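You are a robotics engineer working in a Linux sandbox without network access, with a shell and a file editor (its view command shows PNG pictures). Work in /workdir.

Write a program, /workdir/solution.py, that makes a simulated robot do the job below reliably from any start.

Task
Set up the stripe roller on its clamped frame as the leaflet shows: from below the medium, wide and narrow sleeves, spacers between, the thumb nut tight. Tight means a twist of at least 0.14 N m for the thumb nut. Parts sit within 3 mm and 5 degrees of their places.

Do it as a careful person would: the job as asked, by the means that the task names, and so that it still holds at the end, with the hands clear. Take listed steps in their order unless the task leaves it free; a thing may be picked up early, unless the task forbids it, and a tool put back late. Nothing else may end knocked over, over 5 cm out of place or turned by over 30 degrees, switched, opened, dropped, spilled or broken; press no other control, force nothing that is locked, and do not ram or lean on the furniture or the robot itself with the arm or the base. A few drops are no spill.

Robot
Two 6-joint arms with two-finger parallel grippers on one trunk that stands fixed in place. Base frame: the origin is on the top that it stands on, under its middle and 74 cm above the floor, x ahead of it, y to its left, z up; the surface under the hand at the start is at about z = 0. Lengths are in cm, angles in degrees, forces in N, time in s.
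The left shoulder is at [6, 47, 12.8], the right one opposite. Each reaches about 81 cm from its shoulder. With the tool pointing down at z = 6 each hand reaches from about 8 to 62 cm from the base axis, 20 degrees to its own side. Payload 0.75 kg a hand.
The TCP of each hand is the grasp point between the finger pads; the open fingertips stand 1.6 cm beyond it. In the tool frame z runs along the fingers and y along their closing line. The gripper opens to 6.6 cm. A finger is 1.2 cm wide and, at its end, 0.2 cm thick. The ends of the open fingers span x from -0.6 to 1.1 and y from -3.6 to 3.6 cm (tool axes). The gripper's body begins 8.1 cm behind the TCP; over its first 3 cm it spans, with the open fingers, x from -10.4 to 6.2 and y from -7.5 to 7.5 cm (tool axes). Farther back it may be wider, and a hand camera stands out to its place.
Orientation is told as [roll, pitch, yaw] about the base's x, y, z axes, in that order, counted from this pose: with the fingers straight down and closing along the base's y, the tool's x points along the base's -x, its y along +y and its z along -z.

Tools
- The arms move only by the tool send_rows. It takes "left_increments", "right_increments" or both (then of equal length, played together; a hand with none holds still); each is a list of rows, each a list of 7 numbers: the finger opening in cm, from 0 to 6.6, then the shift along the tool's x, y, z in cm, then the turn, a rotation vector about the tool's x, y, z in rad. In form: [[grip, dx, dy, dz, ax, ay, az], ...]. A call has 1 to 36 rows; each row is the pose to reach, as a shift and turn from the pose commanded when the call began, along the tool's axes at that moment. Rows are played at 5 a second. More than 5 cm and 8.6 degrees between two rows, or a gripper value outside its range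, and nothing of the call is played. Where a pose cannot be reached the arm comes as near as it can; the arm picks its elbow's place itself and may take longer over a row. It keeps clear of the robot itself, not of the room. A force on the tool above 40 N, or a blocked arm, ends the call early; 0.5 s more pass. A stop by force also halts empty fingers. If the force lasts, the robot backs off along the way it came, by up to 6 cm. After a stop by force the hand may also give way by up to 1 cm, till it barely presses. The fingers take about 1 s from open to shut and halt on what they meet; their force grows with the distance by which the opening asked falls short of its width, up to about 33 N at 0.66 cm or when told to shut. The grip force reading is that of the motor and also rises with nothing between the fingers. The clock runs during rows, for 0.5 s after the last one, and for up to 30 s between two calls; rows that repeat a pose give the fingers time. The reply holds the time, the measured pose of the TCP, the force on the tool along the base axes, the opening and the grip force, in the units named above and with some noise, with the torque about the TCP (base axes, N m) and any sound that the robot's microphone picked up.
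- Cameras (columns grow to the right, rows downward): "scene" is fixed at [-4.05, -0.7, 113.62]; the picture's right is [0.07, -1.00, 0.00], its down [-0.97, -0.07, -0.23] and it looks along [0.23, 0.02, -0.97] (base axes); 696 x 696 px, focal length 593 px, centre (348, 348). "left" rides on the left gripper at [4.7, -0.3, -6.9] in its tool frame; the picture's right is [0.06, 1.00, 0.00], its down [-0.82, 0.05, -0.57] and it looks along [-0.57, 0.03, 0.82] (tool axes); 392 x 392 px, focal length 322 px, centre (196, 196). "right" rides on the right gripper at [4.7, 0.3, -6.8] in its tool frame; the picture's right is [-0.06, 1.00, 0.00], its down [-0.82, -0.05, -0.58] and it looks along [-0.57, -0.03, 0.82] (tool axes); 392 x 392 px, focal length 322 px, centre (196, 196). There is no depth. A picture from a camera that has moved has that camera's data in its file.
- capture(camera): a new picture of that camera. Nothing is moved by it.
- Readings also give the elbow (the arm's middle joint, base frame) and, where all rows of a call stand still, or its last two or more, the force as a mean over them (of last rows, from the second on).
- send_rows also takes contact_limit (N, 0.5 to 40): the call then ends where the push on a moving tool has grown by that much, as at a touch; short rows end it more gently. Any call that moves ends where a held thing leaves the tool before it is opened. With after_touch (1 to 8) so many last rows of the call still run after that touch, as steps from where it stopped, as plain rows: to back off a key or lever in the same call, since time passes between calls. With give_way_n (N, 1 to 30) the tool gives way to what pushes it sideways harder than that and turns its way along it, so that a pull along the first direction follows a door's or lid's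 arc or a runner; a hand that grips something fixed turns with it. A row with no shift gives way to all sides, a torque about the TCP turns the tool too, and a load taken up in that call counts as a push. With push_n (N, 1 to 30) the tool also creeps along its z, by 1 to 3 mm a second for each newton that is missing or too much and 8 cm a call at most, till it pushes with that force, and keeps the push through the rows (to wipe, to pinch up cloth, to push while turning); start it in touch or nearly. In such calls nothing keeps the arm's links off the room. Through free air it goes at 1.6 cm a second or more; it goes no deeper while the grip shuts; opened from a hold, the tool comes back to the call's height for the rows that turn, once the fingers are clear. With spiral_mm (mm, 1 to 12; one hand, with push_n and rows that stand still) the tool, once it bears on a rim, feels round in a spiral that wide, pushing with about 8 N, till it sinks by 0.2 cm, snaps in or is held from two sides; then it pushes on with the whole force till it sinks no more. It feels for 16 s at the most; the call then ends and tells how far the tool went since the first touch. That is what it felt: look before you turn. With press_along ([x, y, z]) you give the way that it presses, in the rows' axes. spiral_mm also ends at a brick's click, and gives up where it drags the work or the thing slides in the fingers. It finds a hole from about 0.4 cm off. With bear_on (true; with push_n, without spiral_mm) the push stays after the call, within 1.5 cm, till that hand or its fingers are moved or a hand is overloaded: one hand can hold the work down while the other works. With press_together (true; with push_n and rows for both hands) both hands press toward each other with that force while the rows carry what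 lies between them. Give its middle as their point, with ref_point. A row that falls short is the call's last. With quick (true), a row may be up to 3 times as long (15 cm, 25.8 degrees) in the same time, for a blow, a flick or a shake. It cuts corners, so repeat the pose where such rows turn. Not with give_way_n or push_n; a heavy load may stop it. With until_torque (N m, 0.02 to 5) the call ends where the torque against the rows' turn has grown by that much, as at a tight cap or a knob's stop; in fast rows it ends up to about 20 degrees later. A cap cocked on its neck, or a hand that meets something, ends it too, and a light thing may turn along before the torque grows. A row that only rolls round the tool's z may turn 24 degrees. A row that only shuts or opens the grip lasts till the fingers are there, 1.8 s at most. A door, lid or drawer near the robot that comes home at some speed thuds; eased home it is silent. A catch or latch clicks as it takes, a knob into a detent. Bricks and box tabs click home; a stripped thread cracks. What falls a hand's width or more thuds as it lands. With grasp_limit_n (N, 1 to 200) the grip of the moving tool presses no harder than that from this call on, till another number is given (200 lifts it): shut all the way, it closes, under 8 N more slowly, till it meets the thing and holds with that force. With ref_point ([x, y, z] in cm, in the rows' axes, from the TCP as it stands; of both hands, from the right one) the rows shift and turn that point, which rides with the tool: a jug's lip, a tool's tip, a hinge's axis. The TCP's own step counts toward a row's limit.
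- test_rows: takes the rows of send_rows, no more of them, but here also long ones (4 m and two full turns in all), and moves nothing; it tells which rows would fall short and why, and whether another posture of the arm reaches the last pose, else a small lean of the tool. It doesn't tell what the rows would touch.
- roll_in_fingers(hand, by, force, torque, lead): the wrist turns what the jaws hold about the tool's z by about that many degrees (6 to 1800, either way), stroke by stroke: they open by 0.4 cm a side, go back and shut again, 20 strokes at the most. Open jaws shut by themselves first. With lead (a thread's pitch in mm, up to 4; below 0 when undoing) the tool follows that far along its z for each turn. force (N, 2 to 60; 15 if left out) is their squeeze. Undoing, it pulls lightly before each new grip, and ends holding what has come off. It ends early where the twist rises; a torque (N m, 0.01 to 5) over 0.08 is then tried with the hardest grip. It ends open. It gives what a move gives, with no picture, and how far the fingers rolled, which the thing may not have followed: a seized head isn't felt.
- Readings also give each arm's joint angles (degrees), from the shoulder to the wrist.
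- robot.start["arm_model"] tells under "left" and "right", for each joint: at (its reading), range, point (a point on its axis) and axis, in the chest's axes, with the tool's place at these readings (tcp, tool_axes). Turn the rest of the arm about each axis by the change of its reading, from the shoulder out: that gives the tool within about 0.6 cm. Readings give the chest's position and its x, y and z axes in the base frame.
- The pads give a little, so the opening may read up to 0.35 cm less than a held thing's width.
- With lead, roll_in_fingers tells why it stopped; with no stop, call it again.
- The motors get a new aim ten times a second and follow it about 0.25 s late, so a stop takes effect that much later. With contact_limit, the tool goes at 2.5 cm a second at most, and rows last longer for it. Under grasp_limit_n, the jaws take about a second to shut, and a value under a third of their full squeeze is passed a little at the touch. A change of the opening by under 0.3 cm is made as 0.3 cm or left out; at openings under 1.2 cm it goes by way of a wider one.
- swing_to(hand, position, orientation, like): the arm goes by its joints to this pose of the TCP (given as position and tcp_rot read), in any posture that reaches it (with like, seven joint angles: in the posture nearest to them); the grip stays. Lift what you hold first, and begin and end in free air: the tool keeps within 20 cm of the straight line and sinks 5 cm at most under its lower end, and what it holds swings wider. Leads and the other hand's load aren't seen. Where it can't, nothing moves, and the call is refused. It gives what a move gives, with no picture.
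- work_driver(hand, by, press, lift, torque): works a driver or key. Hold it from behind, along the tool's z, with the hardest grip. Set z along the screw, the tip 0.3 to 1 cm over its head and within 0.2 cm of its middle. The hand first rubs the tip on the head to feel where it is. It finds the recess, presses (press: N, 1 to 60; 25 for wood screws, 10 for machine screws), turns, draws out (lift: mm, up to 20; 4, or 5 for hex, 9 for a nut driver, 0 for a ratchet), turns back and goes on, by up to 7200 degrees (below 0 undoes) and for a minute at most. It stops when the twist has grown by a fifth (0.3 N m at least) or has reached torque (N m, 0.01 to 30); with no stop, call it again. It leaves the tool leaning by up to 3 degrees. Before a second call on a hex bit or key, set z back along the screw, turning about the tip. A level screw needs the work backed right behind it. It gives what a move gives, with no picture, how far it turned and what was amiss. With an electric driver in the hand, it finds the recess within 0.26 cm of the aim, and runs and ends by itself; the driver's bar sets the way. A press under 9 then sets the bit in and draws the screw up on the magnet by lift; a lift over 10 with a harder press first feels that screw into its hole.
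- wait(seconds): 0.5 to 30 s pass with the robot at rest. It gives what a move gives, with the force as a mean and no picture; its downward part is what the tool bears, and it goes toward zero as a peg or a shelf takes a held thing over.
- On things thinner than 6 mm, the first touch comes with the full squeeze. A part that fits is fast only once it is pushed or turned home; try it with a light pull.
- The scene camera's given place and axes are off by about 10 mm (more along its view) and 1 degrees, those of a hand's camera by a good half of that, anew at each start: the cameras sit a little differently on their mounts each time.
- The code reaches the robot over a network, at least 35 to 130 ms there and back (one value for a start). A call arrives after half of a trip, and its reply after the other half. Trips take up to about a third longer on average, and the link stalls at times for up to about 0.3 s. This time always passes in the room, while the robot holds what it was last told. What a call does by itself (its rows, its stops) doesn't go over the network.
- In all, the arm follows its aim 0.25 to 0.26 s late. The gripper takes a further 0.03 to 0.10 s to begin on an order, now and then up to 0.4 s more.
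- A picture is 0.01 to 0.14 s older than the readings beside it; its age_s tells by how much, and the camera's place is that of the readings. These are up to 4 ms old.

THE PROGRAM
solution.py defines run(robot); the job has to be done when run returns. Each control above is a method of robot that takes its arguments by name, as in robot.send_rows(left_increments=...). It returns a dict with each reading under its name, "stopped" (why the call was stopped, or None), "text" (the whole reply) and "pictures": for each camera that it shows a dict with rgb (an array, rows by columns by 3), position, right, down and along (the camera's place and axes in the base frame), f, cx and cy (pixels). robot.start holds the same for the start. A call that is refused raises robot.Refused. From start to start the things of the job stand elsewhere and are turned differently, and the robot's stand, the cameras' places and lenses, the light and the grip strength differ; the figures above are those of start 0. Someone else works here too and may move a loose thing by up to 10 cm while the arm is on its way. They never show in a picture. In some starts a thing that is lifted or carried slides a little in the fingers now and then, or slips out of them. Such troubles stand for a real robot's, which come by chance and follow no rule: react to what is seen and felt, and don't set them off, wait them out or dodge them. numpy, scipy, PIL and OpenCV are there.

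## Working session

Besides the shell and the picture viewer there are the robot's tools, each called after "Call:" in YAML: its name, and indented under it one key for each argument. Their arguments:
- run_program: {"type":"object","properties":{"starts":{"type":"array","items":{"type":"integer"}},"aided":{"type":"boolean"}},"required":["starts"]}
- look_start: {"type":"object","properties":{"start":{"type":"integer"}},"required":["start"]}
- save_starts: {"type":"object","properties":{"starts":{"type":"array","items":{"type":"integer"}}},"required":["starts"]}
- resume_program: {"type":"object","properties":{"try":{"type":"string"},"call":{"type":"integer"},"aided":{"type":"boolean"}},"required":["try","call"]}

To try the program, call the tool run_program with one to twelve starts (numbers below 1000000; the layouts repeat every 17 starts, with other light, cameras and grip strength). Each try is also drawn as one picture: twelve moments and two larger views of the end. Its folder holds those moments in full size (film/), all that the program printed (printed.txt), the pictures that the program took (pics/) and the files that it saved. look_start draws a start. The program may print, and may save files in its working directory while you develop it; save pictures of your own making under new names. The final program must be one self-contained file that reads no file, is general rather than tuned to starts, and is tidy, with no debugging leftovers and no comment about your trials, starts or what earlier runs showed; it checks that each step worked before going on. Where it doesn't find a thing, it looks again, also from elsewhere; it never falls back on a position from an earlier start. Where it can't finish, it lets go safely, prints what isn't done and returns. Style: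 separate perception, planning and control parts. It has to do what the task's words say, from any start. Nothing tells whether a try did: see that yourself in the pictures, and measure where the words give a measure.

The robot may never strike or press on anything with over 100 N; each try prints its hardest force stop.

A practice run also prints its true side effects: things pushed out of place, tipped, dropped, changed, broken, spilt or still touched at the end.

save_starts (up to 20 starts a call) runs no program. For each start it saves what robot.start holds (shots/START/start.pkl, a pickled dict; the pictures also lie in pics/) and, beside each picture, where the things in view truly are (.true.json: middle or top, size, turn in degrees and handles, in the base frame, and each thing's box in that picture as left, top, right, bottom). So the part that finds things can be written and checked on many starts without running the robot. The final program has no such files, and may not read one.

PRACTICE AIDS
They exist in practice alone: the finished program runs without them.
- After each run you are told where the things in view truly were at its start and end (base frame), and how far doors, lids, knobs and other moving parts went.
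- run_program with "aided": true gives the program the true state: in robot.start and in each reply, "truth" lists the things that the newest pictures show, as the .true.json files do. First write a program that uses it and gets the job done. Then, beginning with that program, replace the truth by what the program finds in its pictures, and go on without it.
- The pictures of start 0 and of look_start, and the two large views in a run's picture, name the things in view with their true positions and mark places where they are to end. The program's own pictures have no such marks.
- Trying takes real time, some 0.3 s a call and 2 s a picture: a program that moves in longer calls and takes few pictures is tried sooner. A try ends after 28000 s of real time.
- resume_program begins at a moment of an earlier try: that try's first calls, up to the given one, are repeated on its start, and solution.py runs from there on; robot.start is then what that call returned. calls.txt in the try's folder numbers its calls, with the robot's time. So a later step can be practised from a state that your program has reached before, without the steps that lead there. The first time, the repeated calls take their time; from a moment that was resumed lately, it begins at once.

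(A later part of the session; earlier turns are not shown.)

```bash
cd /workdir/dev; cat src/70_job.py
```

```text
# ======================================================================== control: the job

STROKE = 165 * DEG      # the wrist turns the nut from this far one way to as far the other way
NUT_CLEAR = 4.6         # the opening at which the fingers pass round the nut
HARDEST = 200           # the grasp limit that is none
TIGHT = 0.22            # N m over the free running twist; 0.14 are asked for


def fused(offsets):
    """The weighted mean of (offset, covariance) pairs, and its spread in the worst level direction."""
    weights = [np.linalg.inv(covariance) for _, covariance in offsets]
    covariance = np.linalg.inv(sum(weights))
    mean = covariance @ sum(w @ offset for w, (offset, _) in zip(weights, offsets))
    return mean, float(np.sqrt(np.linalg.eigvalsh(covariance[:2, :2]).max()))


def fit_target(view, roller, fitted, part, height, held):
    """From a fit of the whole roller, a closer one of the rod or the tube that a part has to go over."""
    screens = [(part_shape(part), held)]
    if part is ORANGE_CAP:
        shape, guess = Shape([(ROD_SECTION, None)]), Guess(roller.pose, (0.2, 0.2, 0.05), 0.1 * DEG, pivot=height * UP)
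        screens.append((stack_shape(fitted), roller.pose))
    elif part is NUT:
        shape = Shape([(ROD_SECTION, None)] + stack_shape(fitted[-2:]).bodies)
        guess = Guess(roller.pose, 0.2, 0.3 * DEG, pivot=height * UP)
        screens.append((stack_shape(fitted[:-2]), roller.pose))
    elif part.entry == TUBE_TOP:
        shape, guess = stack_shape(fitted[1:]), Guess(roller.pose, (0.2, 0.2, 0.05), 1 * DEG, pivot=height * UP)
    else:
        return roller
    fit = fit_shape(view, shape, guess, screens)
    if not fit or fit.support < 0.4:
        return replace(roller, covariance=roller.covariance + np.diag([0.2, 0.2, 0, 0, 0, 0]) ** 2)
    if part is ORANGE_CAP:
        fit.covariance[3:, 3:] += (1 * DEG) ** 2 * np.eye(3)
    return fit


def offset_between(view, held, roller, height):
    """Shift and turn that bring the held part upright onto the roller's axis at a height, with covariance."""
    goal = roller.pose.place(height * UP)
    offset = np.concatenate([goal - held.pose.p, np.cross(held.pose.axis, roller.pose.axis)])
    covariance = 2 * (held.covariance_at(held.pose.p) + roller.covariance_at(goal))
    distance = np.linalg.norm(goal - view.pose.p)
    depth = np.outer(*[unit((goal - view.pose.p) * [1, 1, 0.5])] * 2)
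    covariance[:3, :3] += (0.035 * distance) ** 2 * depth + np.diag([0.02, 0.02, 0.05]) ** 2
    covariance[3:, 3:] += (0.3 * DEG) ** 2 * np.eye(3) + (1.2 * DEG) ** 2 * (np.eye(3) - depth)
    return offset, covariance


class Job:
    def __init__(self, robot):
        self.link = Link(robot)
        self.arms = {side: Arm(self.link, side) for side in ("left", "right")}
        self.room = Room()
        self.scene_error = np.zeros(3)

    def other(self, arm):
        return self.arms["left" if arm.side == "right" else "right"]

    # ---- getting about

    def obstacles(self, arm):
        other = self.other(arm)
        return dict(self.room.obstacles(), other=arm_balls(other.linkage, other.tool, OPEN) + [0, 0, 0, 1.5])

    def travel(self, arm, goal, beside=None):
        space = Space(arm.linkage, self.obstacles(arm), arm.width, arm.load, beside)
        arm.move(route(space, arm.tool, goal))

    def park(self):
        for arm in self.arms.values():
            if np.linalg.norm(arm.tool.p - parked(arm.linkage).p) > 3:
                self.travel(arm, parked(arm.linkage))

    # ---- finding things

    def without_robot(self, view):
        hulls = [cylinder_hull(Pose(), *TRUNK_FOOT)]
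        for arm in self.arms.values():
            hulls += [cylinder_hull(Pose(arm.linkage.shoulder * [1, 1, 0]), *size) for size in ARM_FOOT]
        return view.without(hulls)

    def survey(self, picture=None):
        """Bring the room up to date from the scene camera."""
        picture = picture or self.link.picture("scene")
        view = self.without_robot(View(picture, camera_pose(picture).shifted(-self.scene_error)))
        room = self.room
        room.leaflet = room.leaflet or find_leaflet(view)
        if not room.frame:
            fit = find_frame(view.without(room.hulls()))
            room.frame = fit and upright(fit.pose)
        view = view.without(room.hulls(), 0)
        lost = []
        for part in LEAFLET_ORDER[len(room.fitted):]:
            fit = part in room.loose and fit_standing(view, part, room.loose[part].p, 0.6)
            if fit:
                view = view.without([part_hull(part, fit.pose)], 1)
                room.loose[part] = Pose(fit.pose.p * [1, 1, 0])
            else:
                lost.append(part)
        room.loose.update({part: Pose(fit.pose.p * [1, 1, 0]) for part, fit in find_parts(view, lost).items()})

    def sight_frame(self, arm, spread):
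        """Look at the roller from where the hand is, and note where it is for this arm."""
        guess = Guess(arm.frame or self.room.frame, (spread, spread, 0.6), arm.tilt_doubt, 2.5 * DEG, 12 * UP)
        fit = fit_shape(arm.look(), roller_shape(self.room.fitted), guess)
        if not fit or fit.support < 0.45:
            raise Trouble(f"the {arm.side} hand's camera does not find the frame")
        arm.frame = upright(arm.learn(fit, 12, self.room.frame), 12)

    def get_ready(self):
        self.survey(self.link.readings["pictures"]["scene"])
        self.park()
        self.room = Room()
        self.survey()
        if not self.room.frame:
            raise Trouble("the frame is not to be seen")
        for arm in self.arms.values():
            arm.set_grip(OPEN)
            is_sure = arm.find_mount()
            self.travel(arm, plan_watch(arm.linkage, arm.mount, self.obstacles(arm), self.room.frame.place(10 * UP),
                                        nearest=28, best_tilt=25 * DEG))
            if not is_sure:
                arm.find_mount()
            self.sight_frame(arm, 1.8)
        error = self.room.frame.p - np.mean([arm.frame.p for arm in self.arms.values()], 0)
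        self.scene_error = self.room.frame.p * UP + error * [1, 1, 0]
        self.room.shift(-self.scene_error)

    # ---- taking a part

    def sight_part(self, arm, part, place, spread):
        """Where a part stands, by the hand's camera."""
        guess = Guess(Pose(place), (spread, spread, min(spread, 0.6)), arm.tilt_doubt, pivot=part.grip_height * UP)
        fit = fit_shape(arm.look(), part_shape(part), guess)
        if not is_clear(fit):
            raise Trouble(f"the {part.name} is not where it was")
        place = upright(arm.learn(fit, part.grip_height), part.grip_height).p
        self.room.loose[part] = Pose(place * [1, 1, 0])
        return place

    def sight_load(self, arm, view):
        """Fit the held part in its own hand's view."""
        part, _ = arm.load
        fits = [fit_shape(view, part_shape(part), Guess(arm.held, 0.3, 3 * DEG, pivot=part.grip_height * UP))]
        if not fits[0] or fits[0].support < 0.8:
            guess = Guess(arm.held, (0.5, 0.5, 0.7), 7 * DEG, pivot=part.grip_height * UP)
            fits.append(fit_shape(view, part_shape(part), guess, count=8, budget=100000))
        fit = max(filter(None, fits), key=lambda fit: fit.score + 0.08 * (fit is fits[0]), default=None)
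        if not is_clear(fit):
            raise Trouble(f"the {part.name} does not sit in the fingers as it should")
        arm.load = part, arm.tool.inverse() @ fit.pose
        return fit

    def pick(self, arm, part, azimuth, tilt):
        place = self.room.loose[part].p
        arm.grip = part.opening
        self.travel(arm, backed(grasp(part, place, azimuth, tilt), STANDOFF))
        place = self.sight_part(arm, part, place, 1.3)
        arm.settle(backed(grasp(part, place, azimuth, tilt), 3.5), 0.3, 0.5)
        place = self.sight_part(arm, part, place, 0.4)
        arm.settle(grasp(part, place, azimuth, tilt), 0.15, 0.2)
        place = self.sight_part(arm, part, place, 0.2)
        goal = grasp(part, place, azimuth, tilt)
        if np.linalg.norm(goal.p - arm.tool.p) > 0.18:
            arm.settle(goal, 0.12, 0.15)
        in_hand = arm.tool.inverse() @ Pose(place)
        arm.set_grip(0.0)
        if not arm.grips(part):
            raise Trouble(f"the fingers did not close on the {part.name}")
        arm.load = part, in_hand
        del self.room.loose[part]
        arm.move(line(arm.tool, arm.tool.shifted(3 * UP), 0.8))
        self.sight_load(arm, arm.look())

    def put_down(self, arm, place, azimuth):
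        part = arm.load[0]
        goal = arm.holding(place, azimuth)
        self.travel(arm, goal.shifted(5 * UP))
        self.sight_load(arm, arm.look())
        goal = arm.holding(place, azimuth)
        arm.lower(arm.settle(goal.shifted(1.2 * UP), 0.3, 0.3), 1.7, 0.3)
        self.let_go(arm)
        self.room.loose[part] = Pose(place)

    def let_go(self, arm):
        arm.set_grip(arm.load[0].release)
        arm.load = None
        arm.move(line(arm.tool, backed(arm.tool, 7), 1.2))

    # ---- putting a part on the rod

    def watch(self, arm, azimuth, height, across):
        """Set the other hand's camera on the roller, clear of where this arm is going to work."""
        part, watcher, frame = arm.load[0], self.other(arm), self.room.frame
        tilt = angle_between(arm.tool.axis, -UP)
        tools = [grasp(part, frame.place(h * UP), azimuth, tilt) for h in (height + 4, height, part.seat)]
        if part is NUT:
            tools += [tools[1] @ Pose(R=about_z(angle)) for angle in np.arange(1, 8) * 45 * DEG]
        sweep = np.vstack([arm_balls(arm.linkage, tool, OPEN) for tool in tools])
        obstacles = dict(self.room.obstacles(), other=sweep + [0, 0, 0, 1.5])
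        point = frame.place((max(height, 8) - 0.5) * UP)
        self.travel(watcher, plan_watch(watcher.linkage, watcher.mount, obstacles, point, across))

    def offset_by_watcher(self, arm, height, spread):
        """The held part's offset by the other hand's camera, in a list that is empty if it does not see enough."""
        part, watcher = arm.load[0], self.other(arm)
        shape, roller = part_shape(part), roller_shape(self.room.fitted)
        pivot = min(height, ROD_TIP) * UP
        view = watcher.look()
        across = Pose(watcher.frame.p - arm.frame.p)
        guess = Guess(watcher.frame, spread, watcher.tilt_doubt, 1.5 * DEG, pivot)
        stack = fit_shape(view.without(finger_hulls(across @ arm.tool, arm.width), 6), roller, guess,
                          [(shape, across @ arm.held)])
        if not stack or stack.support < 0.45:
            return []
        across = Pose(stack.pivot - arm.frame.place(pivot))
        view = view.without(finger_hulls(across @ arm.tool, arm.width), 4)
        held = fit_shape(view, shape, Guess(across @ arm.held, 0.45, 1.5 * DEG), [(roller, stack.pose)])
        if not is_clear(held):
            return []
        watcher.frame = upright(watcher.learn(stack, pivot[2]), pivot[2])
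        return [offset_between(view, held, fit_target(view, stack, self.room.fitted, part, height, held.pose), height)]

    def offset_by_holder(self, arm, height):
        """The same by the holding hand's camera."""
        part, view = arm.load[0], arm.look()
        held = self.sight_load(arm, view)
        if part is TUBE:
            return []
        guess = Guess(arm.frame, 0.4, 0.8 * DEG, 1.5 * DEG, min(height, ROD_TIP) * UP)
        stack = fit_shape(view, roller_shape(self.room.fitted), guess, [(part_shape(part), held.pose)])
        if not stack or stack.support < 0.5:
            return []
        return [offset_between(view, held, fit_target(view, stack, self.room.fitted, part, height, held.pose), height)]

    def measure(self, arm, height, tolerance=np.inf):
        """Shift and turn that the held part needs to be on the roller's axis at a height, by both hands' cameras."""
        offsets = self.offset_by_holder(arm, height) + self.offset_by_watcher(arm, height, 0.4)
        if not offsets or fused(offsets)[1] > tolerance:
            self.watch(arm, arm.azimuth, height, self.other(arm).azimuth)
            offsets += self.offset_by_watcher(arm, height, 0.7)
        if not offsets:
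            raise Trouble(f"neither hand sees the {arm.load[0].name} at the roller")
        offset = fused(offsets)[0]
        arm.frame = Pose(arm.held.p + offset[:3] - height * UP, arm.frame.R)
        return offset

    def line_up(self, arm, height, tolerance):
        """Bring the held part onto the roller's axis at a height; gives the tool's pose for that."""
        for _ in range(5):
            offset = self.measure(arm, height, 1.6 * tolerance)
            goal = arm.tool.turned(turn(offset[3:]), arm.held.p).shifted(offset[:3])
            near = np.linalg.norm(offset[:3] * [1, 1, 0.3]) < 4 * tolerance and np.linalg.norm(offset[3:]) < 2 * DEG
            goal = arm.settle(goal, tolerance, min(0.4, 2.5 * tolerance))
            if near:
                return goal
        raise Trouble(f"the {arm.load[0].name} could not be lined up")

    def bring_over(self, arm, azimuth):
        """Carry the held part to a little over what it has to fit."""
        part = arm.load[0]
        goal = arm.holding(arm.frame.place((ROD_TIP + 1.4) * UP), azimuth)
        self.travel(arm, goal.shifted((0.8 if part is NUT else 1.5) * UP))
        self.watch(arm, azimuth, ROD_TIP - 0.7, azimuth)
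        self.sight_frame(self.other(arm), 0.7)
        arm.settle(goal, 0.3, 0.4)
        goal = self.line_up(arm, ROD_TIP + 1, 0.2)
        if part.entry < ROD_TIP and not arm.lower(goal, ROD_TIP + 0.3 - part.entry, 3):
            raise Trouble(f"the {part.name} did not pass over the rod")
        if part is TUBE:
            self.watch(arm, azimuth, part.entry, azimuth)
            self.offset_by_watcher(arm, part.entry, 0.7)

    def enter(self, arm):
        """Get the held part started on what it has to fit; gives the tool's pose and the part's height then."""
        part = arm.load[0]
        for _ in range(5):
            goal = self.line_up(arm, part.entry + 0.35, 0.08)
            if arm.lower(goal, 1.1, 0.28):
                miss = self.measure(arm, part.entry - 0.75)
                if miss[2] > -0.35 and np.hypot(*miss[:2]) < 0.8:
                    return goal.shifted((miss[2] - 1.1) * UP), part.entry - 0.75
            arm.settle(goal.shifted(0.2 * UP), 0.3, 0.25)
        raise Trouble(f"the {part.name} does not go on")

    def put_on(self, arm, azimuth):
        part, frame = arm.load[0], self.room.frame
        self.bring_over(arm, azimuth)
        goal, height = self.enter(arm)
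        space = Space(arm.linkage, self.room.obstacles(), part.release, beside="roller")
        lowest = lowest_release(space, part.seat, lambda h: arm.tool.shifted(frame.place(h * UP) - arm.held.p))
        arm.lower(goal, max(0.01, height - lowest - 0.1), 0.5 if part is ORANGE_CAP else 1.5)
        self.let_go(arm)
        self.check_seat(arm, part)
        self.room.fitted.append(part)

    def height_on_roller(self, arm, part):
        """How high a part sits over its seat, by a hand's camera; None if it is not seen near there."""
        view, shape, roller = arm.look(), part_shape(part), roller_shape(self.room.fitted)
        guess = Guess(arm.frame, 0.5, arm.tilt_doubt, 1.5 * DEG, part.seat * UP)
        stack = fit_shape(view, roller, guess, [(shape, arm.frame.shifted(part.seat * UP))])
        if not stack or stack.support < 0.45:
            raise Trouble("the roller is not to be seen")
        guess = Guess(stack.pose @ Pose((part.seat + 0.5) * UP), (0.1, 0.1, 0.33), 1 * DEG)
        fit = fit_shape(view, shape, guess, [(roller, stack.pose)])
        arm.frame = upright(arm.learn(stack, part.seat, self.room.frame), part.seat)
        return stack.pose.local(fit.pose.p)[2] - part.seat if is_clear(fit) else None

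    def check_seat(self, arm, part):
        room = replace(self.room, fitted=self.room.fitted + [part])
        point = self.room.frame.place(max(part.seat, 9) * UP)
        obstacles = self.obstacles(arm) | room.obstacles()
        goal = plan_watch(arm.linkage, arm.mount, obstacles, point)
        arm.move(route(Space(arm.linkage, obstacles, arm.width), arm.tool, goal))
        height = self.height_on_roller(arm, part)
        if height is None or abs(height) > (0.25 if part is NUT else 0.55):
            raise Trouble(f"the {part.name} is not on its seat")

    # ---- screwing the nut down

    def start_thread(self, arm):
        """Set the nut on the rod's tip and turn it, till it holds against a pull."""
        start = arm.spin_angle
        for _ in range(4):
            goal = self.line_up(arm, ROD_TIP + 0.5, 0.08)
            arm.lower(goal, 1.1, 0.28)
            stopped = arm.spin(STROKE, 12 * DEG, until_torque=0.15)
            low = arm.tool
            arm.move(line(low, low.shifted(0.9 * UP), 0.3), free=False)
            rise = arm.tool.p[2] - low.p[2]
            if rise < 0.3 and not stopped:
                arm.move([arm.tool.shifted(-0.05 * UP)], free=False)
                return
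            arm.settle(low.shifted(1.2 * UP), 0.3, 0.3)
            arm.spin(start)
        raise Trouble("the thumb nut does not take the thread")

    def regrip_nut(self, arm, lean, spin, force):
        """Let go of the nut, turn the wrist back and take the nut anew, on the wrist's axis."""
        arm.relax()
        arm.set_grip(NUT_CLEAR)
        arm.load = None
        arm.spin(spin)
        middle, wanted = NUT.grip_height * UP, FINGERTIP * UP
        place = arm.tool.place(wanted)
        for _ in range(6):
            tips = arm.tool.place(wanted)
            fit = fit_shape(arm.look(), part_shape(NUT), Guess(Pose(place - middle), 0.5, 2 * DEG, pivot=middle))
            if not is_clear(fit):
                break
            place = fit.pivot
            if np.hypot(*(place - tips)[:2]) < 0.3 and -0.3 < tips[2] - place[2] < 0.3:
                arm.set_grip(0.0, grasp_limit_n=force)
                if arm.grips(NUT):
                    return
                break
            arm.settle(arm.tool.turned(turn_onto(arm.tool.axis, lean), tips).shifted(place - tips), 0.15, 0.18, tries=4)
            arm.relax()
        raise Trouble("the fingers do not get hold of the thumb nut on the rod")

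    def tighten(self, arm, lean, free_twist):
        """Turn the nut on in small steps with the hardest grip, and tell whether it came tight."""
        self.regrip_nut(arm, lean, -STROKE / 2, HARDEST)
        width = arm.width
        for _ in range(14):
            stopped = arm.spin(arm.spin_angle + 3 * DEG)
            if arm.twist > free_twist + TIGHT:
                return True
            if stopped or arm.width < width - 0.1:
                break
        return False

    def screw_down(self, arm, lean):
        """Run the nut down stroke by stroke, and tighten it."""
        free_twists = [0.06]
        for _ in range(14):
            self.regrip_nut(arm, lean, -STROKE, 15)
            if not arm.spin(STROKE, 14 * DEG, until_torque=0.08):
                free_twists.append(arm.twist)
            elif self.tighten(arm, lean, np.median(free_twists)):
                arm.relax()
                arm.set_grip(NUT_CLEAR)
                arm.spin(0.0)
                arm.move(line(arm.tool, backed(arm.tool, 3.5), 1.2))
                return
        raise Trouble("the thumb nut does not come tight")

    def screw_on(self, arm, azimuth):
        self.bring_over(arm, azimuth)
        lean = arm.tool.axis
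        self.start_thread(arm)
        self.screw_down(arm, lean)
        self.check_seat(self.other(arm), NUT)
        self.room.fitted.append(NUT)

    # ---- the whole job

    def withdraw(self, arm):
        """Open the fingers and back them off from whatever they are at."""
        arm.set_grip(min(OPEN, arm.width + 1.5), grasp_limit_n=HARDEST)
        arm.load = None
        if arm.tool.p[2] < ROD_TIP + 5:
            arm.follow(line(arm.tool, backed(arm.tool, 5), 1.2))

    def set_aside(self, arm):
        """Lift the held part clear and stand it on the table."""
        part = arm.load[0]
        off_rod = np.hypot(*(arm.held.p - arm.frame.p)[:2]) > 3
        arm.follow(line(arm.tool, arm.tool.shifted((2 if off_rod else max(0.5, ROD_TIP + 1.5 - arm.held.p[2])) * UP), 1))
        self.travel(self.other(arm), parked(self.other(arm).linkage))
        place, azimuth = plan_setting_down(arm.linkage, self.obstacles(arm), part, arm.holding)
        self.put_down(arm, place, azimuth)

    def clear_hands(self):
        for arm in self.arms.values():
            if arm.load and arm.grips(arm.load[0]):
                self.set_aside(arm)
            else:
                self.withdraw(arm)

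    def fit(self, part, tried):
        for relays in range(3):
            self.park()
            self.survey()
            if part not in self.room.loose:
                raise Trouble(f"the {part.name} is not to be seen")
            plan = (plan_part(self.arms, self.room, part, tried, choosy=not relays)
                    or plan_relay(self.arms, self.room, part, tried))
            tried.append(plan)
            arm = self.arms[plan.side]
            self.pick(arm, part, plan.pick_azimuth, plan.tilt)
            if plan.place is None:
                return (self.screw_on if part is NUT else self.put_on)(arm, plan.put_azimuth)
            self.put_down(arm, plan.place, plan.put_azimuth)
            tried.pop()
        raise Trouble(f"the {part.name} cannot be brought to the rod")

    def run(self):
        self.get_ready()
        self.go_on()

    def go_on(self):
        for part in LEAFLET_ORDER[len(self.room.fitted):]:
            tried = []
            for tries_left in range(3, -1, -1):
                try:
                    self.fit(part, tried)
                    break
                except Trouble as trouble:
                    print("Trying again:" if tries_left else "Giving up:", trouble)
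                    self.clear_hands()
            else:
                raise Trouble(f"the {part.name} and what follows it")
        self.park()


def run(robot):
    try:
        Job(robot).run()
        print("Done.")
    except Trouble as trouble:
        print("Not done:", trouble)
```

```bash
cd /workdir/dev; cat src/10_geometry.py src/20_things.py src/60_arm.py
```

```text
"""Set up the stripe roller on its clamped frame.

The scene camera finds the parts. One hand picks each of them, guided by its own
camera, and threads it on while the other hand's camera watches from the side.
Lengths are in cm and angles in radians, unless a name says otherwise.
"""
from dataclasses import dataclass, field, replace
from functools import cached_property, lru_cache
from itertools import product

import cv2
import numpy as np
from scipy.optimize import linear_sum_assignment
from scipy.spatial.transform import Rotation

# ======================================================================== geometry

UP = np.array([0.0, 0.0, 1.0])
DEG = np.pi / 180
FINGERS_DOWN = np.diag([-1.0, 1.0, -1.0])


def unit(v):
    return v / np.maximum(np.linalg.norm(v, axis=-1, keepdims=True), 1e-12)


def turn(rotvec):
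    return Rotation.from_rotvec(rotvec).as_matrix()


def turn_vector(matrix):
    return Rotation.from_matrix(matrix).as_rotvec()


def turn_onto(a, b):
    """The smallest rotation that takes direction a to direction b."""
    normal = np.cross(a, b)
    return turn(unit(normal) * np.arctan2(np.linalg.norm(normal), a @ b))


def angle_between(a, b):
    return float(np.arctan2(np.linalg.norm(np.cross(a, b)), a @ b))


def about_y(angle):
    return np.array([[np.cos(angle), 0, np.sin(angle)], [0, 1, 0], [-np.sin(angle), 0, np.cos(angle)]])


def about_z(angle):
    return np.array([[np.cos(angle), -np.sin(angle), 0], [np.sin(angle), np.cos(angle), 0], [0, 0, 1]])


def heading(azimuth):
    return np.array([np.cos(azimuth), np.sin(azimuth), 0.0])


def tool_axes(azimuth, tilt):
    """Fingers leaning from straight down towards the azimuth, closing level."""
    return about_z(azimuth) @ about_y(-tilt) @ FINGERS_DOWN


def box_corners(low, high):
    return np.array(list(product(*zip(low, high))), float)


class Pose:
    """A rigid placement: origin p and axes R (columns)."""

    def __init__(self, p=(0, 0, 0), R=None):
        self.p = np.array(p, float)
        self.R = np.eye(3) if R is None else R

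    @property
    def axis(self):
        return self.R[:, 2]

    def __matmul__(self, other):
        return Pose(self.place(other.p), self.R @ other.R)

    def inverse(self):
        return Pose(-self.p @ self.R, self.R.T)

    def place(self, points):
        return np.asarray(points, float) @ self.R.T + self.p

    def local(self, points):
        return (np.asarray(points, float) - self.p) @ self.R

    def shifted(self, shift):
        return Pose(self.p + shift, self.R)

    def turned(self, rotation, centre):
        return Pose(centre + rotation @ (self.p - centre), rotation @ self.R)

    def towards(self, other, share):
        spin = turn(share * turn_vector(other.R @ self.R.T))
        return Pose(self.p + share * (other.p - self.p), spin @ self.R)


def upright(pose, height=0.0):
    """The pose set upright by a turn about the point at some height on its axis."""
    return pose.turned(turn_onto(pose.axis, UP), pose.place(height * UP))


# ======================================================================== the things

def chamfered(*corners):
    """Section of a turned body from (radius, height, chamfer) corners, anticlockwise."""
    points = np.array(corners, float)
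    section = []
    for i, (r, h, cut) in enumerate(points):
        here = np.array([r, h])
        ends = (points[i - 1, :2], points[(i + 1) % len(points), :2])
        section += [here + cut * unit(end - here) for end in ends] if cut else [here]
    return np.array(section)


def ring(bore, radius, height, inner_cut, outer_cut):
    return chamfered((bore, 0, inner_cut), (radius, 0, outer_cut),
                     (radius, height, outer_cut), (bore, height, inner_cut))


@dataclass(frozen=True, eq=False)
class Part:
    """A turned part. Its origin is the middle of the face that is lowest on the roller."""
    name: str
    colour: str
    section: np.ndarray
    seat: float            # height of its origin on the finished roller
    entry: float           # height at which it meets what it has to fit
    grip_width: float
    grip_height: float     # height of the fingertips' middle over its origin

    @property
    def radius(self):
        return self.section[:, 0].max()

    @property
    def height(self):
        return self.section[:, 1].max()

    @property
    def opening(self):
        return min(OPEN, self.grip_width + 2.2)

    @property
    def release(self):
        return min(OPEN, self.grip_width + 1.2)


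WASHER_TOP, ROD_TIP, ROD_RADIUS = 4.27, 18.9, 0.3
FLANGE, BOSS, TUBE_LENGTH = 0.9, 1.2, 12.0
TUBE_FOOT = WASHER_TOP + FLANGE
TUBE_TOP = TUBE_FOOT + TUBE_LENGTH

CAP_SECTION = chamfered((0.34, 0, 0.13), (2.45, 0, 0.1), (2.45, FLANGE, 0.1), (1.15, FLANGE, 0),
                        (1.15, FLANGE + BOSS, 0.2), (0.34, FLANGE + BOSS, 0.13))
UPPER_CAP_SECTION = (CAP_SECTION * [1, -1] + [0, FLANGE + BOSS])[::-1]


def sleeve(name, height, seat):
    return Part(name, "yellow", ring(1.55, 2.75, height, 0.14, 0.17), seat, TUBE_TOP, 5.5,
                max(0.7, height / 2 - 0.6))


def spacer(name, colour, height, seat):
    return Part(name, colour, ring(1.55, 2.05, height, 0.14, 0.08), seat, TUBE_TOP, 4.1,
                max(0.7, height / 2 - 0.4))


GREY_CAP = Part("grey end cap", "grey", CAP_SECTION, WASHER_TOP, ROD_TIP, 2.3, 1.55)
TUBE = Part("core tube", "white", ring(1.18, 1.5, TUBE_LENGTH, 0.11, 0.08),
            TUBE_FOOT, TUBE_FOOT + BOSS, 3.0, 8.6)
MEDIUM = sleeve("medium sleeve", 2.5, TUBE_FOOT)
BLUE = spacer("blue spacer", "blue", 2.4, MEDIUM.seat + MEDIUM.height)
WIDE = sleeve("wide sleeve", 4.2, BLUE.seat + BLUE.height)
GREEN = spacer("green spacer", "green", 1.4, WIDE.seat + WIDE.height)
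NARROW = sleeve("narrow sleeve", 1.4, GREEN.seat + GREEN.height)
ORANGE_CAP = Part("orange end cap", "orange", UPPER_CAP_SECTION, TUBE_TOP - BOSS, ROD_TIP, 4.9, 1.5)
NUT = Part("thumb nut", "black", chamfered((0, 0, 0), (1.365, 0, 0), (1.325, 1.3, 0), (0, 1.3, 0)),
           TUBE_TOP + FLANGE, ROD_TIP, 2.7, 0.5)
LEAFLET_ORDER = (GREY_CAP, TUBE, MEDIUM, BLUE, WIDE, GREEN, NARROW, ORANGE_CAP, NUT)
SLEEVES = (MEDIUM, WIDE, NARROW)

# The frame: origin on the table under the rod, handle along -y. Boxes are (low, high).
ROD_SECTION = chamfered((0, WASHER_TOP, 0), (ROD_RADIUS, WASHER_TOP, 0),
                        (ROD_RADIUS, ROD_TIP, 0.07), (0, ROD_TIP, 0))
WASHER_SECTION = ring(0, 0.9, 0.15, 0, 0) + [0, WASHER_TOP - 0.15]
BOARD = ((-4.5, -22.0, 0.0), (4.5, 4.0, 1.6))
POST = ((-3.0, -18.0, 1.6), (3.0, -14.5, 13.3))
HANDLE = ((-1.4, -21.4, 9.75), (1.4, -8.8, 12.55))
WIRES = (((-0.3, -5.3, 2.0), (0.3, -4.7, 11.45)), ((-0.3, -9.0, 10.85), (0.3, -4.7, 11.45)),
         ((-0.3, -5.0, 2.0), (0.3, 0.3, 2.9)))

# The leaflet is a tent: origin at the middle of its front foot, x towards its back.
LEAFLET_HALF_WIDTH, LEAFLET_DEPTH, LEAFLET_RIDGE = 21.0, 19.3, (14.5, 26.5)

# The robot: cylinders are (radius, low, high). The arms keep within ROOM in x and y.
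TRUNK_FOOT, LINK_RADIUS = (5.2, 0, 3), 4.0
ARM_FOOT = ((10.8, 0, 2), (9.6, 2, 13), (7.5, 13, 18))
FOOT_KEEP_OUT = ((10.8, 0, 13), (9.5, 13, 18))
ROOM = np.array([[-30.0, -62.5], [63.0, 75.0]])

# The hand, in tool axes.
OPEN = 6.6
FINGERTIP = np.array([0.34, 0.0, 1.6])
HAND_BOXES = (((-2.5, -7.5, -11.3), (3.5, 7.5, -8.1)),        # rail
              ((3.5, -1.2, -11.3), (6.2, 1.2, -7.5)),         # camera
              ((-10.4, -2.3, -14.5), (-3.0, 2.3, -10.0)),     # block on the far side
              ((-2.8, -2.8, -23.0), (2.8, 2.8, -11.3)))       # wrist


def finger_slice(side, width, back):
    """Near-inner, far-inner, far-outer and near-outer corner of a finger, `back` behind its tip."""
    near, far = 0.84 + 0.19 * back, -0.16 - 0.367 * back
    inner = width / 2 + 0.1 * back
    outer = width / 2 + 0.134 + min(0.47 * back, 2.0 + 0.04 * back)
    return np.array([[x, side * y, FINGERTIP[2] - back]
                     for x, y in ((near, inner), (far, inner), (far, outer), (near, outer))])


# ======================================================================== control: the arms

JOINT_ERRORS = np.array([0.3, 0.5, 0.5, 1.5, 1.2, 3.5]) * DEG    # how far the readings may be off
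FRICTION = np.array([0.32, 0.62, 0.6, 0, 0, 0]) * DEG            # how far a moving joint trails its aim
MOST_SAG = np.array([0.8, 2.2, 2.4, 4.5, 2.0, 3.5]) * DEG        # and how far its load may draw it off
PRESSING = 9.0                                                   # N; more is not friction alone


class Link:
    """The line to the robot; it keeps the last readings."""

    def __init__(self, robot):
        self.robot, self.readings = robot, robot.start

    def call(self, name, **arguments):
        try:
            self.readings = getattr(self.robot, name)(**arguments)
        except self.robot.Refused as refusal:
            raise Trouble(f"the robot refused {name}: {refusal}") from refusal
        return self.readings

    def picture(self, camera):
        return self.robot.capture(camera=camera)["pictures"][camera]


class Arm:
    """One arm with its hand and camera.

    Poses are true ones, as far as the camera has shown how the joints' readings are off.
    """

    def __init__(self, link, side):
        start = link.readings
        self.link, self.side = link, side
        self.linkage = Linkage(start["arm_model"][side], np.array(start["chest position"]))
        self.mount = self.read.inverse() @ camera_pose(start["pictures"][side])
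        self.mount_support = 0.5
        self.aim, self.grip = self.read, OPEN
        self.sag = np.zeros(6)
        self.offsets, self.doubt = np.zeros(6), np.diag(JOINT_ERRORS ** 2)
        self.learned_at = self.linkage.angles(self.read)
        self.load = None      # (part, its pose in the tool's frame)
        self.frame = None     # the roller's frame as this arm's camera saw it last

    def reading(self, name):
        return np.array(self.link.readings[f"{self.side}_{name}"])

    @property
    def read(self):
        turned = Rotation.from_euler("xyz", self.reading("tcp_rot"), degrees=True).as_matrix()
        return Pose(self.reading("position"), turned @ FINGERS_DOWN)

    @property
    def tool(self):
        return self.linkage.pose(self.linkage.angles(self.read) + self.offsets)

    @property
    def width(self):
        return float(self.reading("grip_width"))

    @property
    def twist(self):
        """The torque, in N m, against a clockwise turn of the wrist."""
        return float(-self.reading("ft_torque") @ self.read.axis)

    @property
    def spin_angle(self):
        return self.linkage.angles(self.aim)[5]

    @property
    def behind(self):
        return self.linkage.angles(self.aim) - self.linkage.angles(self.read)

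    @property
    def trail(self):
        """The share of friction in how far each joint is behind its aim."""
        return np.clip(self.behind - self.sag, -FRICTION, FRICTION)

    @property
    def held(self):
        return self.tool @ self.load[1]

    @property
    def point(self):
        """The working point in the tool's frame: the foot of what it holds, or the fingertips."""
        return self.load[1].p if self.load else FINGERTIP

    @property
    def azimuth(self):
        x, y, _ = self.tool.R[:, 1]
        return np.arctan2(-x, y)

    def holding(self, place, azimuth):
        """The tool's pose that holds its part upright at a place."""
        held = self.held
        spin = about_z(azimuth - self.azimuth) @ turn_onto(held.axis, UP)
        return self.tool.turned(spin, held.p).shifted(place - held.p)

    # ---- moving

    def play(self, rows, aim, **options):
        """Play rows that end at an aim. Tells why the hand did not get there, if it did not."""
        reply = self.link.call("send_rows", **{f"{self.side}_increments": rows}, **options)
        self.aim = self.read if reply["stopped"] else aim
        if not reply["stopped"] and "out of reach" in reply["text"]:
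            self.aim = self.linkage.pose(self.linkage.angles(self.read) + self.sag + self.trail)
            if np.linalg.norm(self.aim.p - aim.p) > 1:
                return "the pose is out of reach"
        return reply["stopped"]

    def send(self, aims, **options):
        steps = [self.aim.inverse() @ aim for aim in aims]
        rows = [[float(v) for v in (self.grip, *step.p, *turn_vector(step.R))] for step in steps]
        return self.play(rows, aims[-1], **options)

    def follow(self, way, free=True):
        """Move along poses, leading each joint by its friction and its sag, which a move through free air shows."""
        for first in range(0, len(way), 34):
            angles, trail = self.linkage.angles(self.read), self.trail
            aims, last = [], angles
            for tool in way[first:first + 34]:
                goal = self.linkage.angles(tool) - self.offsets
                trail = np.where(np.abs(goal - last) > 0.03 * DEG, np.sign(goal - last) * FRICTION, trail)
                aims.append(self.linkage.pose(goal + self.sag + trail))
                last = goal
            aims = [step for a, b in zip([self.aim] + aims, aims) for step in line(a, b, 4.5, 8 * DEG)]
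            for part in range(0, len(aims), 36):
                stopped = self.send(aims[part:part + 36])
                if stopped:
                    return stopped
            if free and np.linalg.norm(self.reading("force")) < PRESSING:
                moved = np.abs(self.linkage.angles(self.read) - angles) > 1.5 * DEG
                self.sag = np.clip(self.behind - np.where(moved, trail, self.trail), -MOST_SAG, MOST_SAG)
        return None

    def move(self, way, free=True):
        stopped = self.follow(way, free)
        if stopped:
            raise Trouble(f"the {self.side} arm was stopped: {stopped}")

    def miss(self, goal):
        return self.tool.place(self.point) - goal.place(self.point)

    def settle(self, goal, sideways, vertical, tries=6):
        """Go straight to a pose and work off what is left at the working point, within two tolerances.

        Small misses are left to the wrist, whose joints do not stick. Gives the goal as the hand then stands.
        """
        for count in range(tries):
            miss, lever = self.miss(goal), self.tool.R @ (self.point + self.linkage.hand * UP)
            shift = np.array([-miss[0], -miss[1], miss[:2] @ lever[:2] / min(lever[2], -5.0)])
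            if np.linalg.norm(turn_vector(goal.R @ self.tool.R.T)) > (2 if count else 1) * DEG:
                self.move(line(self.tool, goal, 1.0))
            elif np.hypot(*miss[:2]) < sideways and abs(miss[2]) < vertical:
                break
            elif np.linalg.norm(shift) < 0.4 and abs(miss[2] + shift[2]) < vertical:
                wrist = self.aim.place(-self.linkage.hand * UP)
                self.send([self.aim.turned(turn_onto(unit(lever), unit(lever + shift)), wrist)])
            else:
                self.move(line(self.tool, self.tool.shifted(-miss), 1.0))
            if self.reading("force")[2] > PRESSING:
                break
        return self.tool.shifted(-self.miss(goal))

    def lower(self, top, depth, step):
        """Go straight down from a pose, step by step, and tell whether nothing was in the way."""
        count = int(np.ceil(depth / step))
        for k in range(count):
            goal = top.shifted(-(k + 1) / count * depth * UP)
            self.move(line(self.tool, goal, 0.7), free=k == 0 and step < 0.35)
            if self.miss(goal)[2] > 0.45 + 0.1 * step:
                return False
        return True

    def relax(self):
        """Take back the lead on the big joints, so that they stay where they are."""
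        self.send([self.linkage.pose(self.linkage.angles(self.aim) - np.where(FRICTION > 0, self.behind - self.sag, 0))])

    def spin(self, to, step=23 * DEG, **options):
        """Turn the last joint alone to an angle. Tells why it did not get there, if it did not."""
        by = to - self.spin_angle
        turns = np.linspace(0, by, int(abs(by) / step) + 2)[1:]
        rows = [[self.grip, 0.0, 0.0, 0.0, 0.0, 0.0, float(angle)] for angle in turns]
        return self.play(rows, self.aim @ Pose(R=about_z(by)), **options)

    def set_grip(self, opening, **options):
        self.grip = opening
        self.send([self.aim] * 2, **options)

    def grips(self, part):
        return self.grip == 0 and abs(self.width - part.grip_width + 0.1) < 0.45

    # ---- seeing

    def look(self):
        view = View(self.link.picture(self.side), self.tool @ self.mount)
        return view.without(finger_hulls(self.tool, self.width))

    def find_mount(self):
        """Correct the camera's place on the hand by where it sees the fingers, and tell whether it does."""
        view = View(self.link.picture(self.side), self.tool @ self.mount)
        guess = Guess(self.tool, 0.7, 0.4 * DEG, 0.4 * DEG, self.mount.p)
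        fit = fit_shape(view, fingers_shape(self.width), guess, count=30, budget=150000)
        if fit and fit.support > self.mount_support:
            self.mount, self.mount_support = fit.pose.inverse() @ view.pose, fit.support
        return self.mount_support > 0.83

    def learn(self, fit, height, facing=None):
        """Learn the joints' offsets from a thing that stands upright with its pivot at a known height.

        A pose for `facing` tells how it is turned. Gives the thing's pose as it then appears.
        """
        angles, before = self.linkage.angles(self.read), self.tool
        moved = min(1.0, np.linalg.norm(angles - self.learned_at) / (40 * DEG))
        self.doubt, self.learned_at = self.doubt + np.diag(moved * (0.15 * JOINT_ERRORS + 0.05 * DEG) ** 2), angles
        axes, points, _ = self.linkage.chain(angles + self.offsets)
        effect = np.vstack([np.cross(axes, fit.pivot - points)[:, 2], axes.T])
        miss = np.array([height - fit.pivot[2], *turn_vector((facing or upright(fit.pose)).R @ fit.pose.R.T)])
        noise = 4 * fit.covariance[2:, 2:] + np.diag([0.3, 0.5 * DEG, 0.5 * DEG, 1.2 * DEG if facing else 9]) ** 2
        weight = np.linalg.inv(effect @ self.doubt @ effect.T + noise)
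        if miss @ weight @ miss < 30:
            gain = self.doubt @ effect.T @ weight
            self.offsets = self.offsets + gain @ miss
            self.doubt = self.doubt - gain @ effect @ self.doubt
        return self.tool @ before.inverse() @ fit.pose

    @property
    def tilt_doubt(self):
        """How far the true upright may be from the one that this arm reckons with."""
        axes = self.linkage.chain(self.linkage.angles(self.read))[0][:, :2]
        return float(np.sqrt(np.linalg.eigvalsh(axes.T @ self.doubt @ axes).max() + (1.0 * DEG) ** 2))
```

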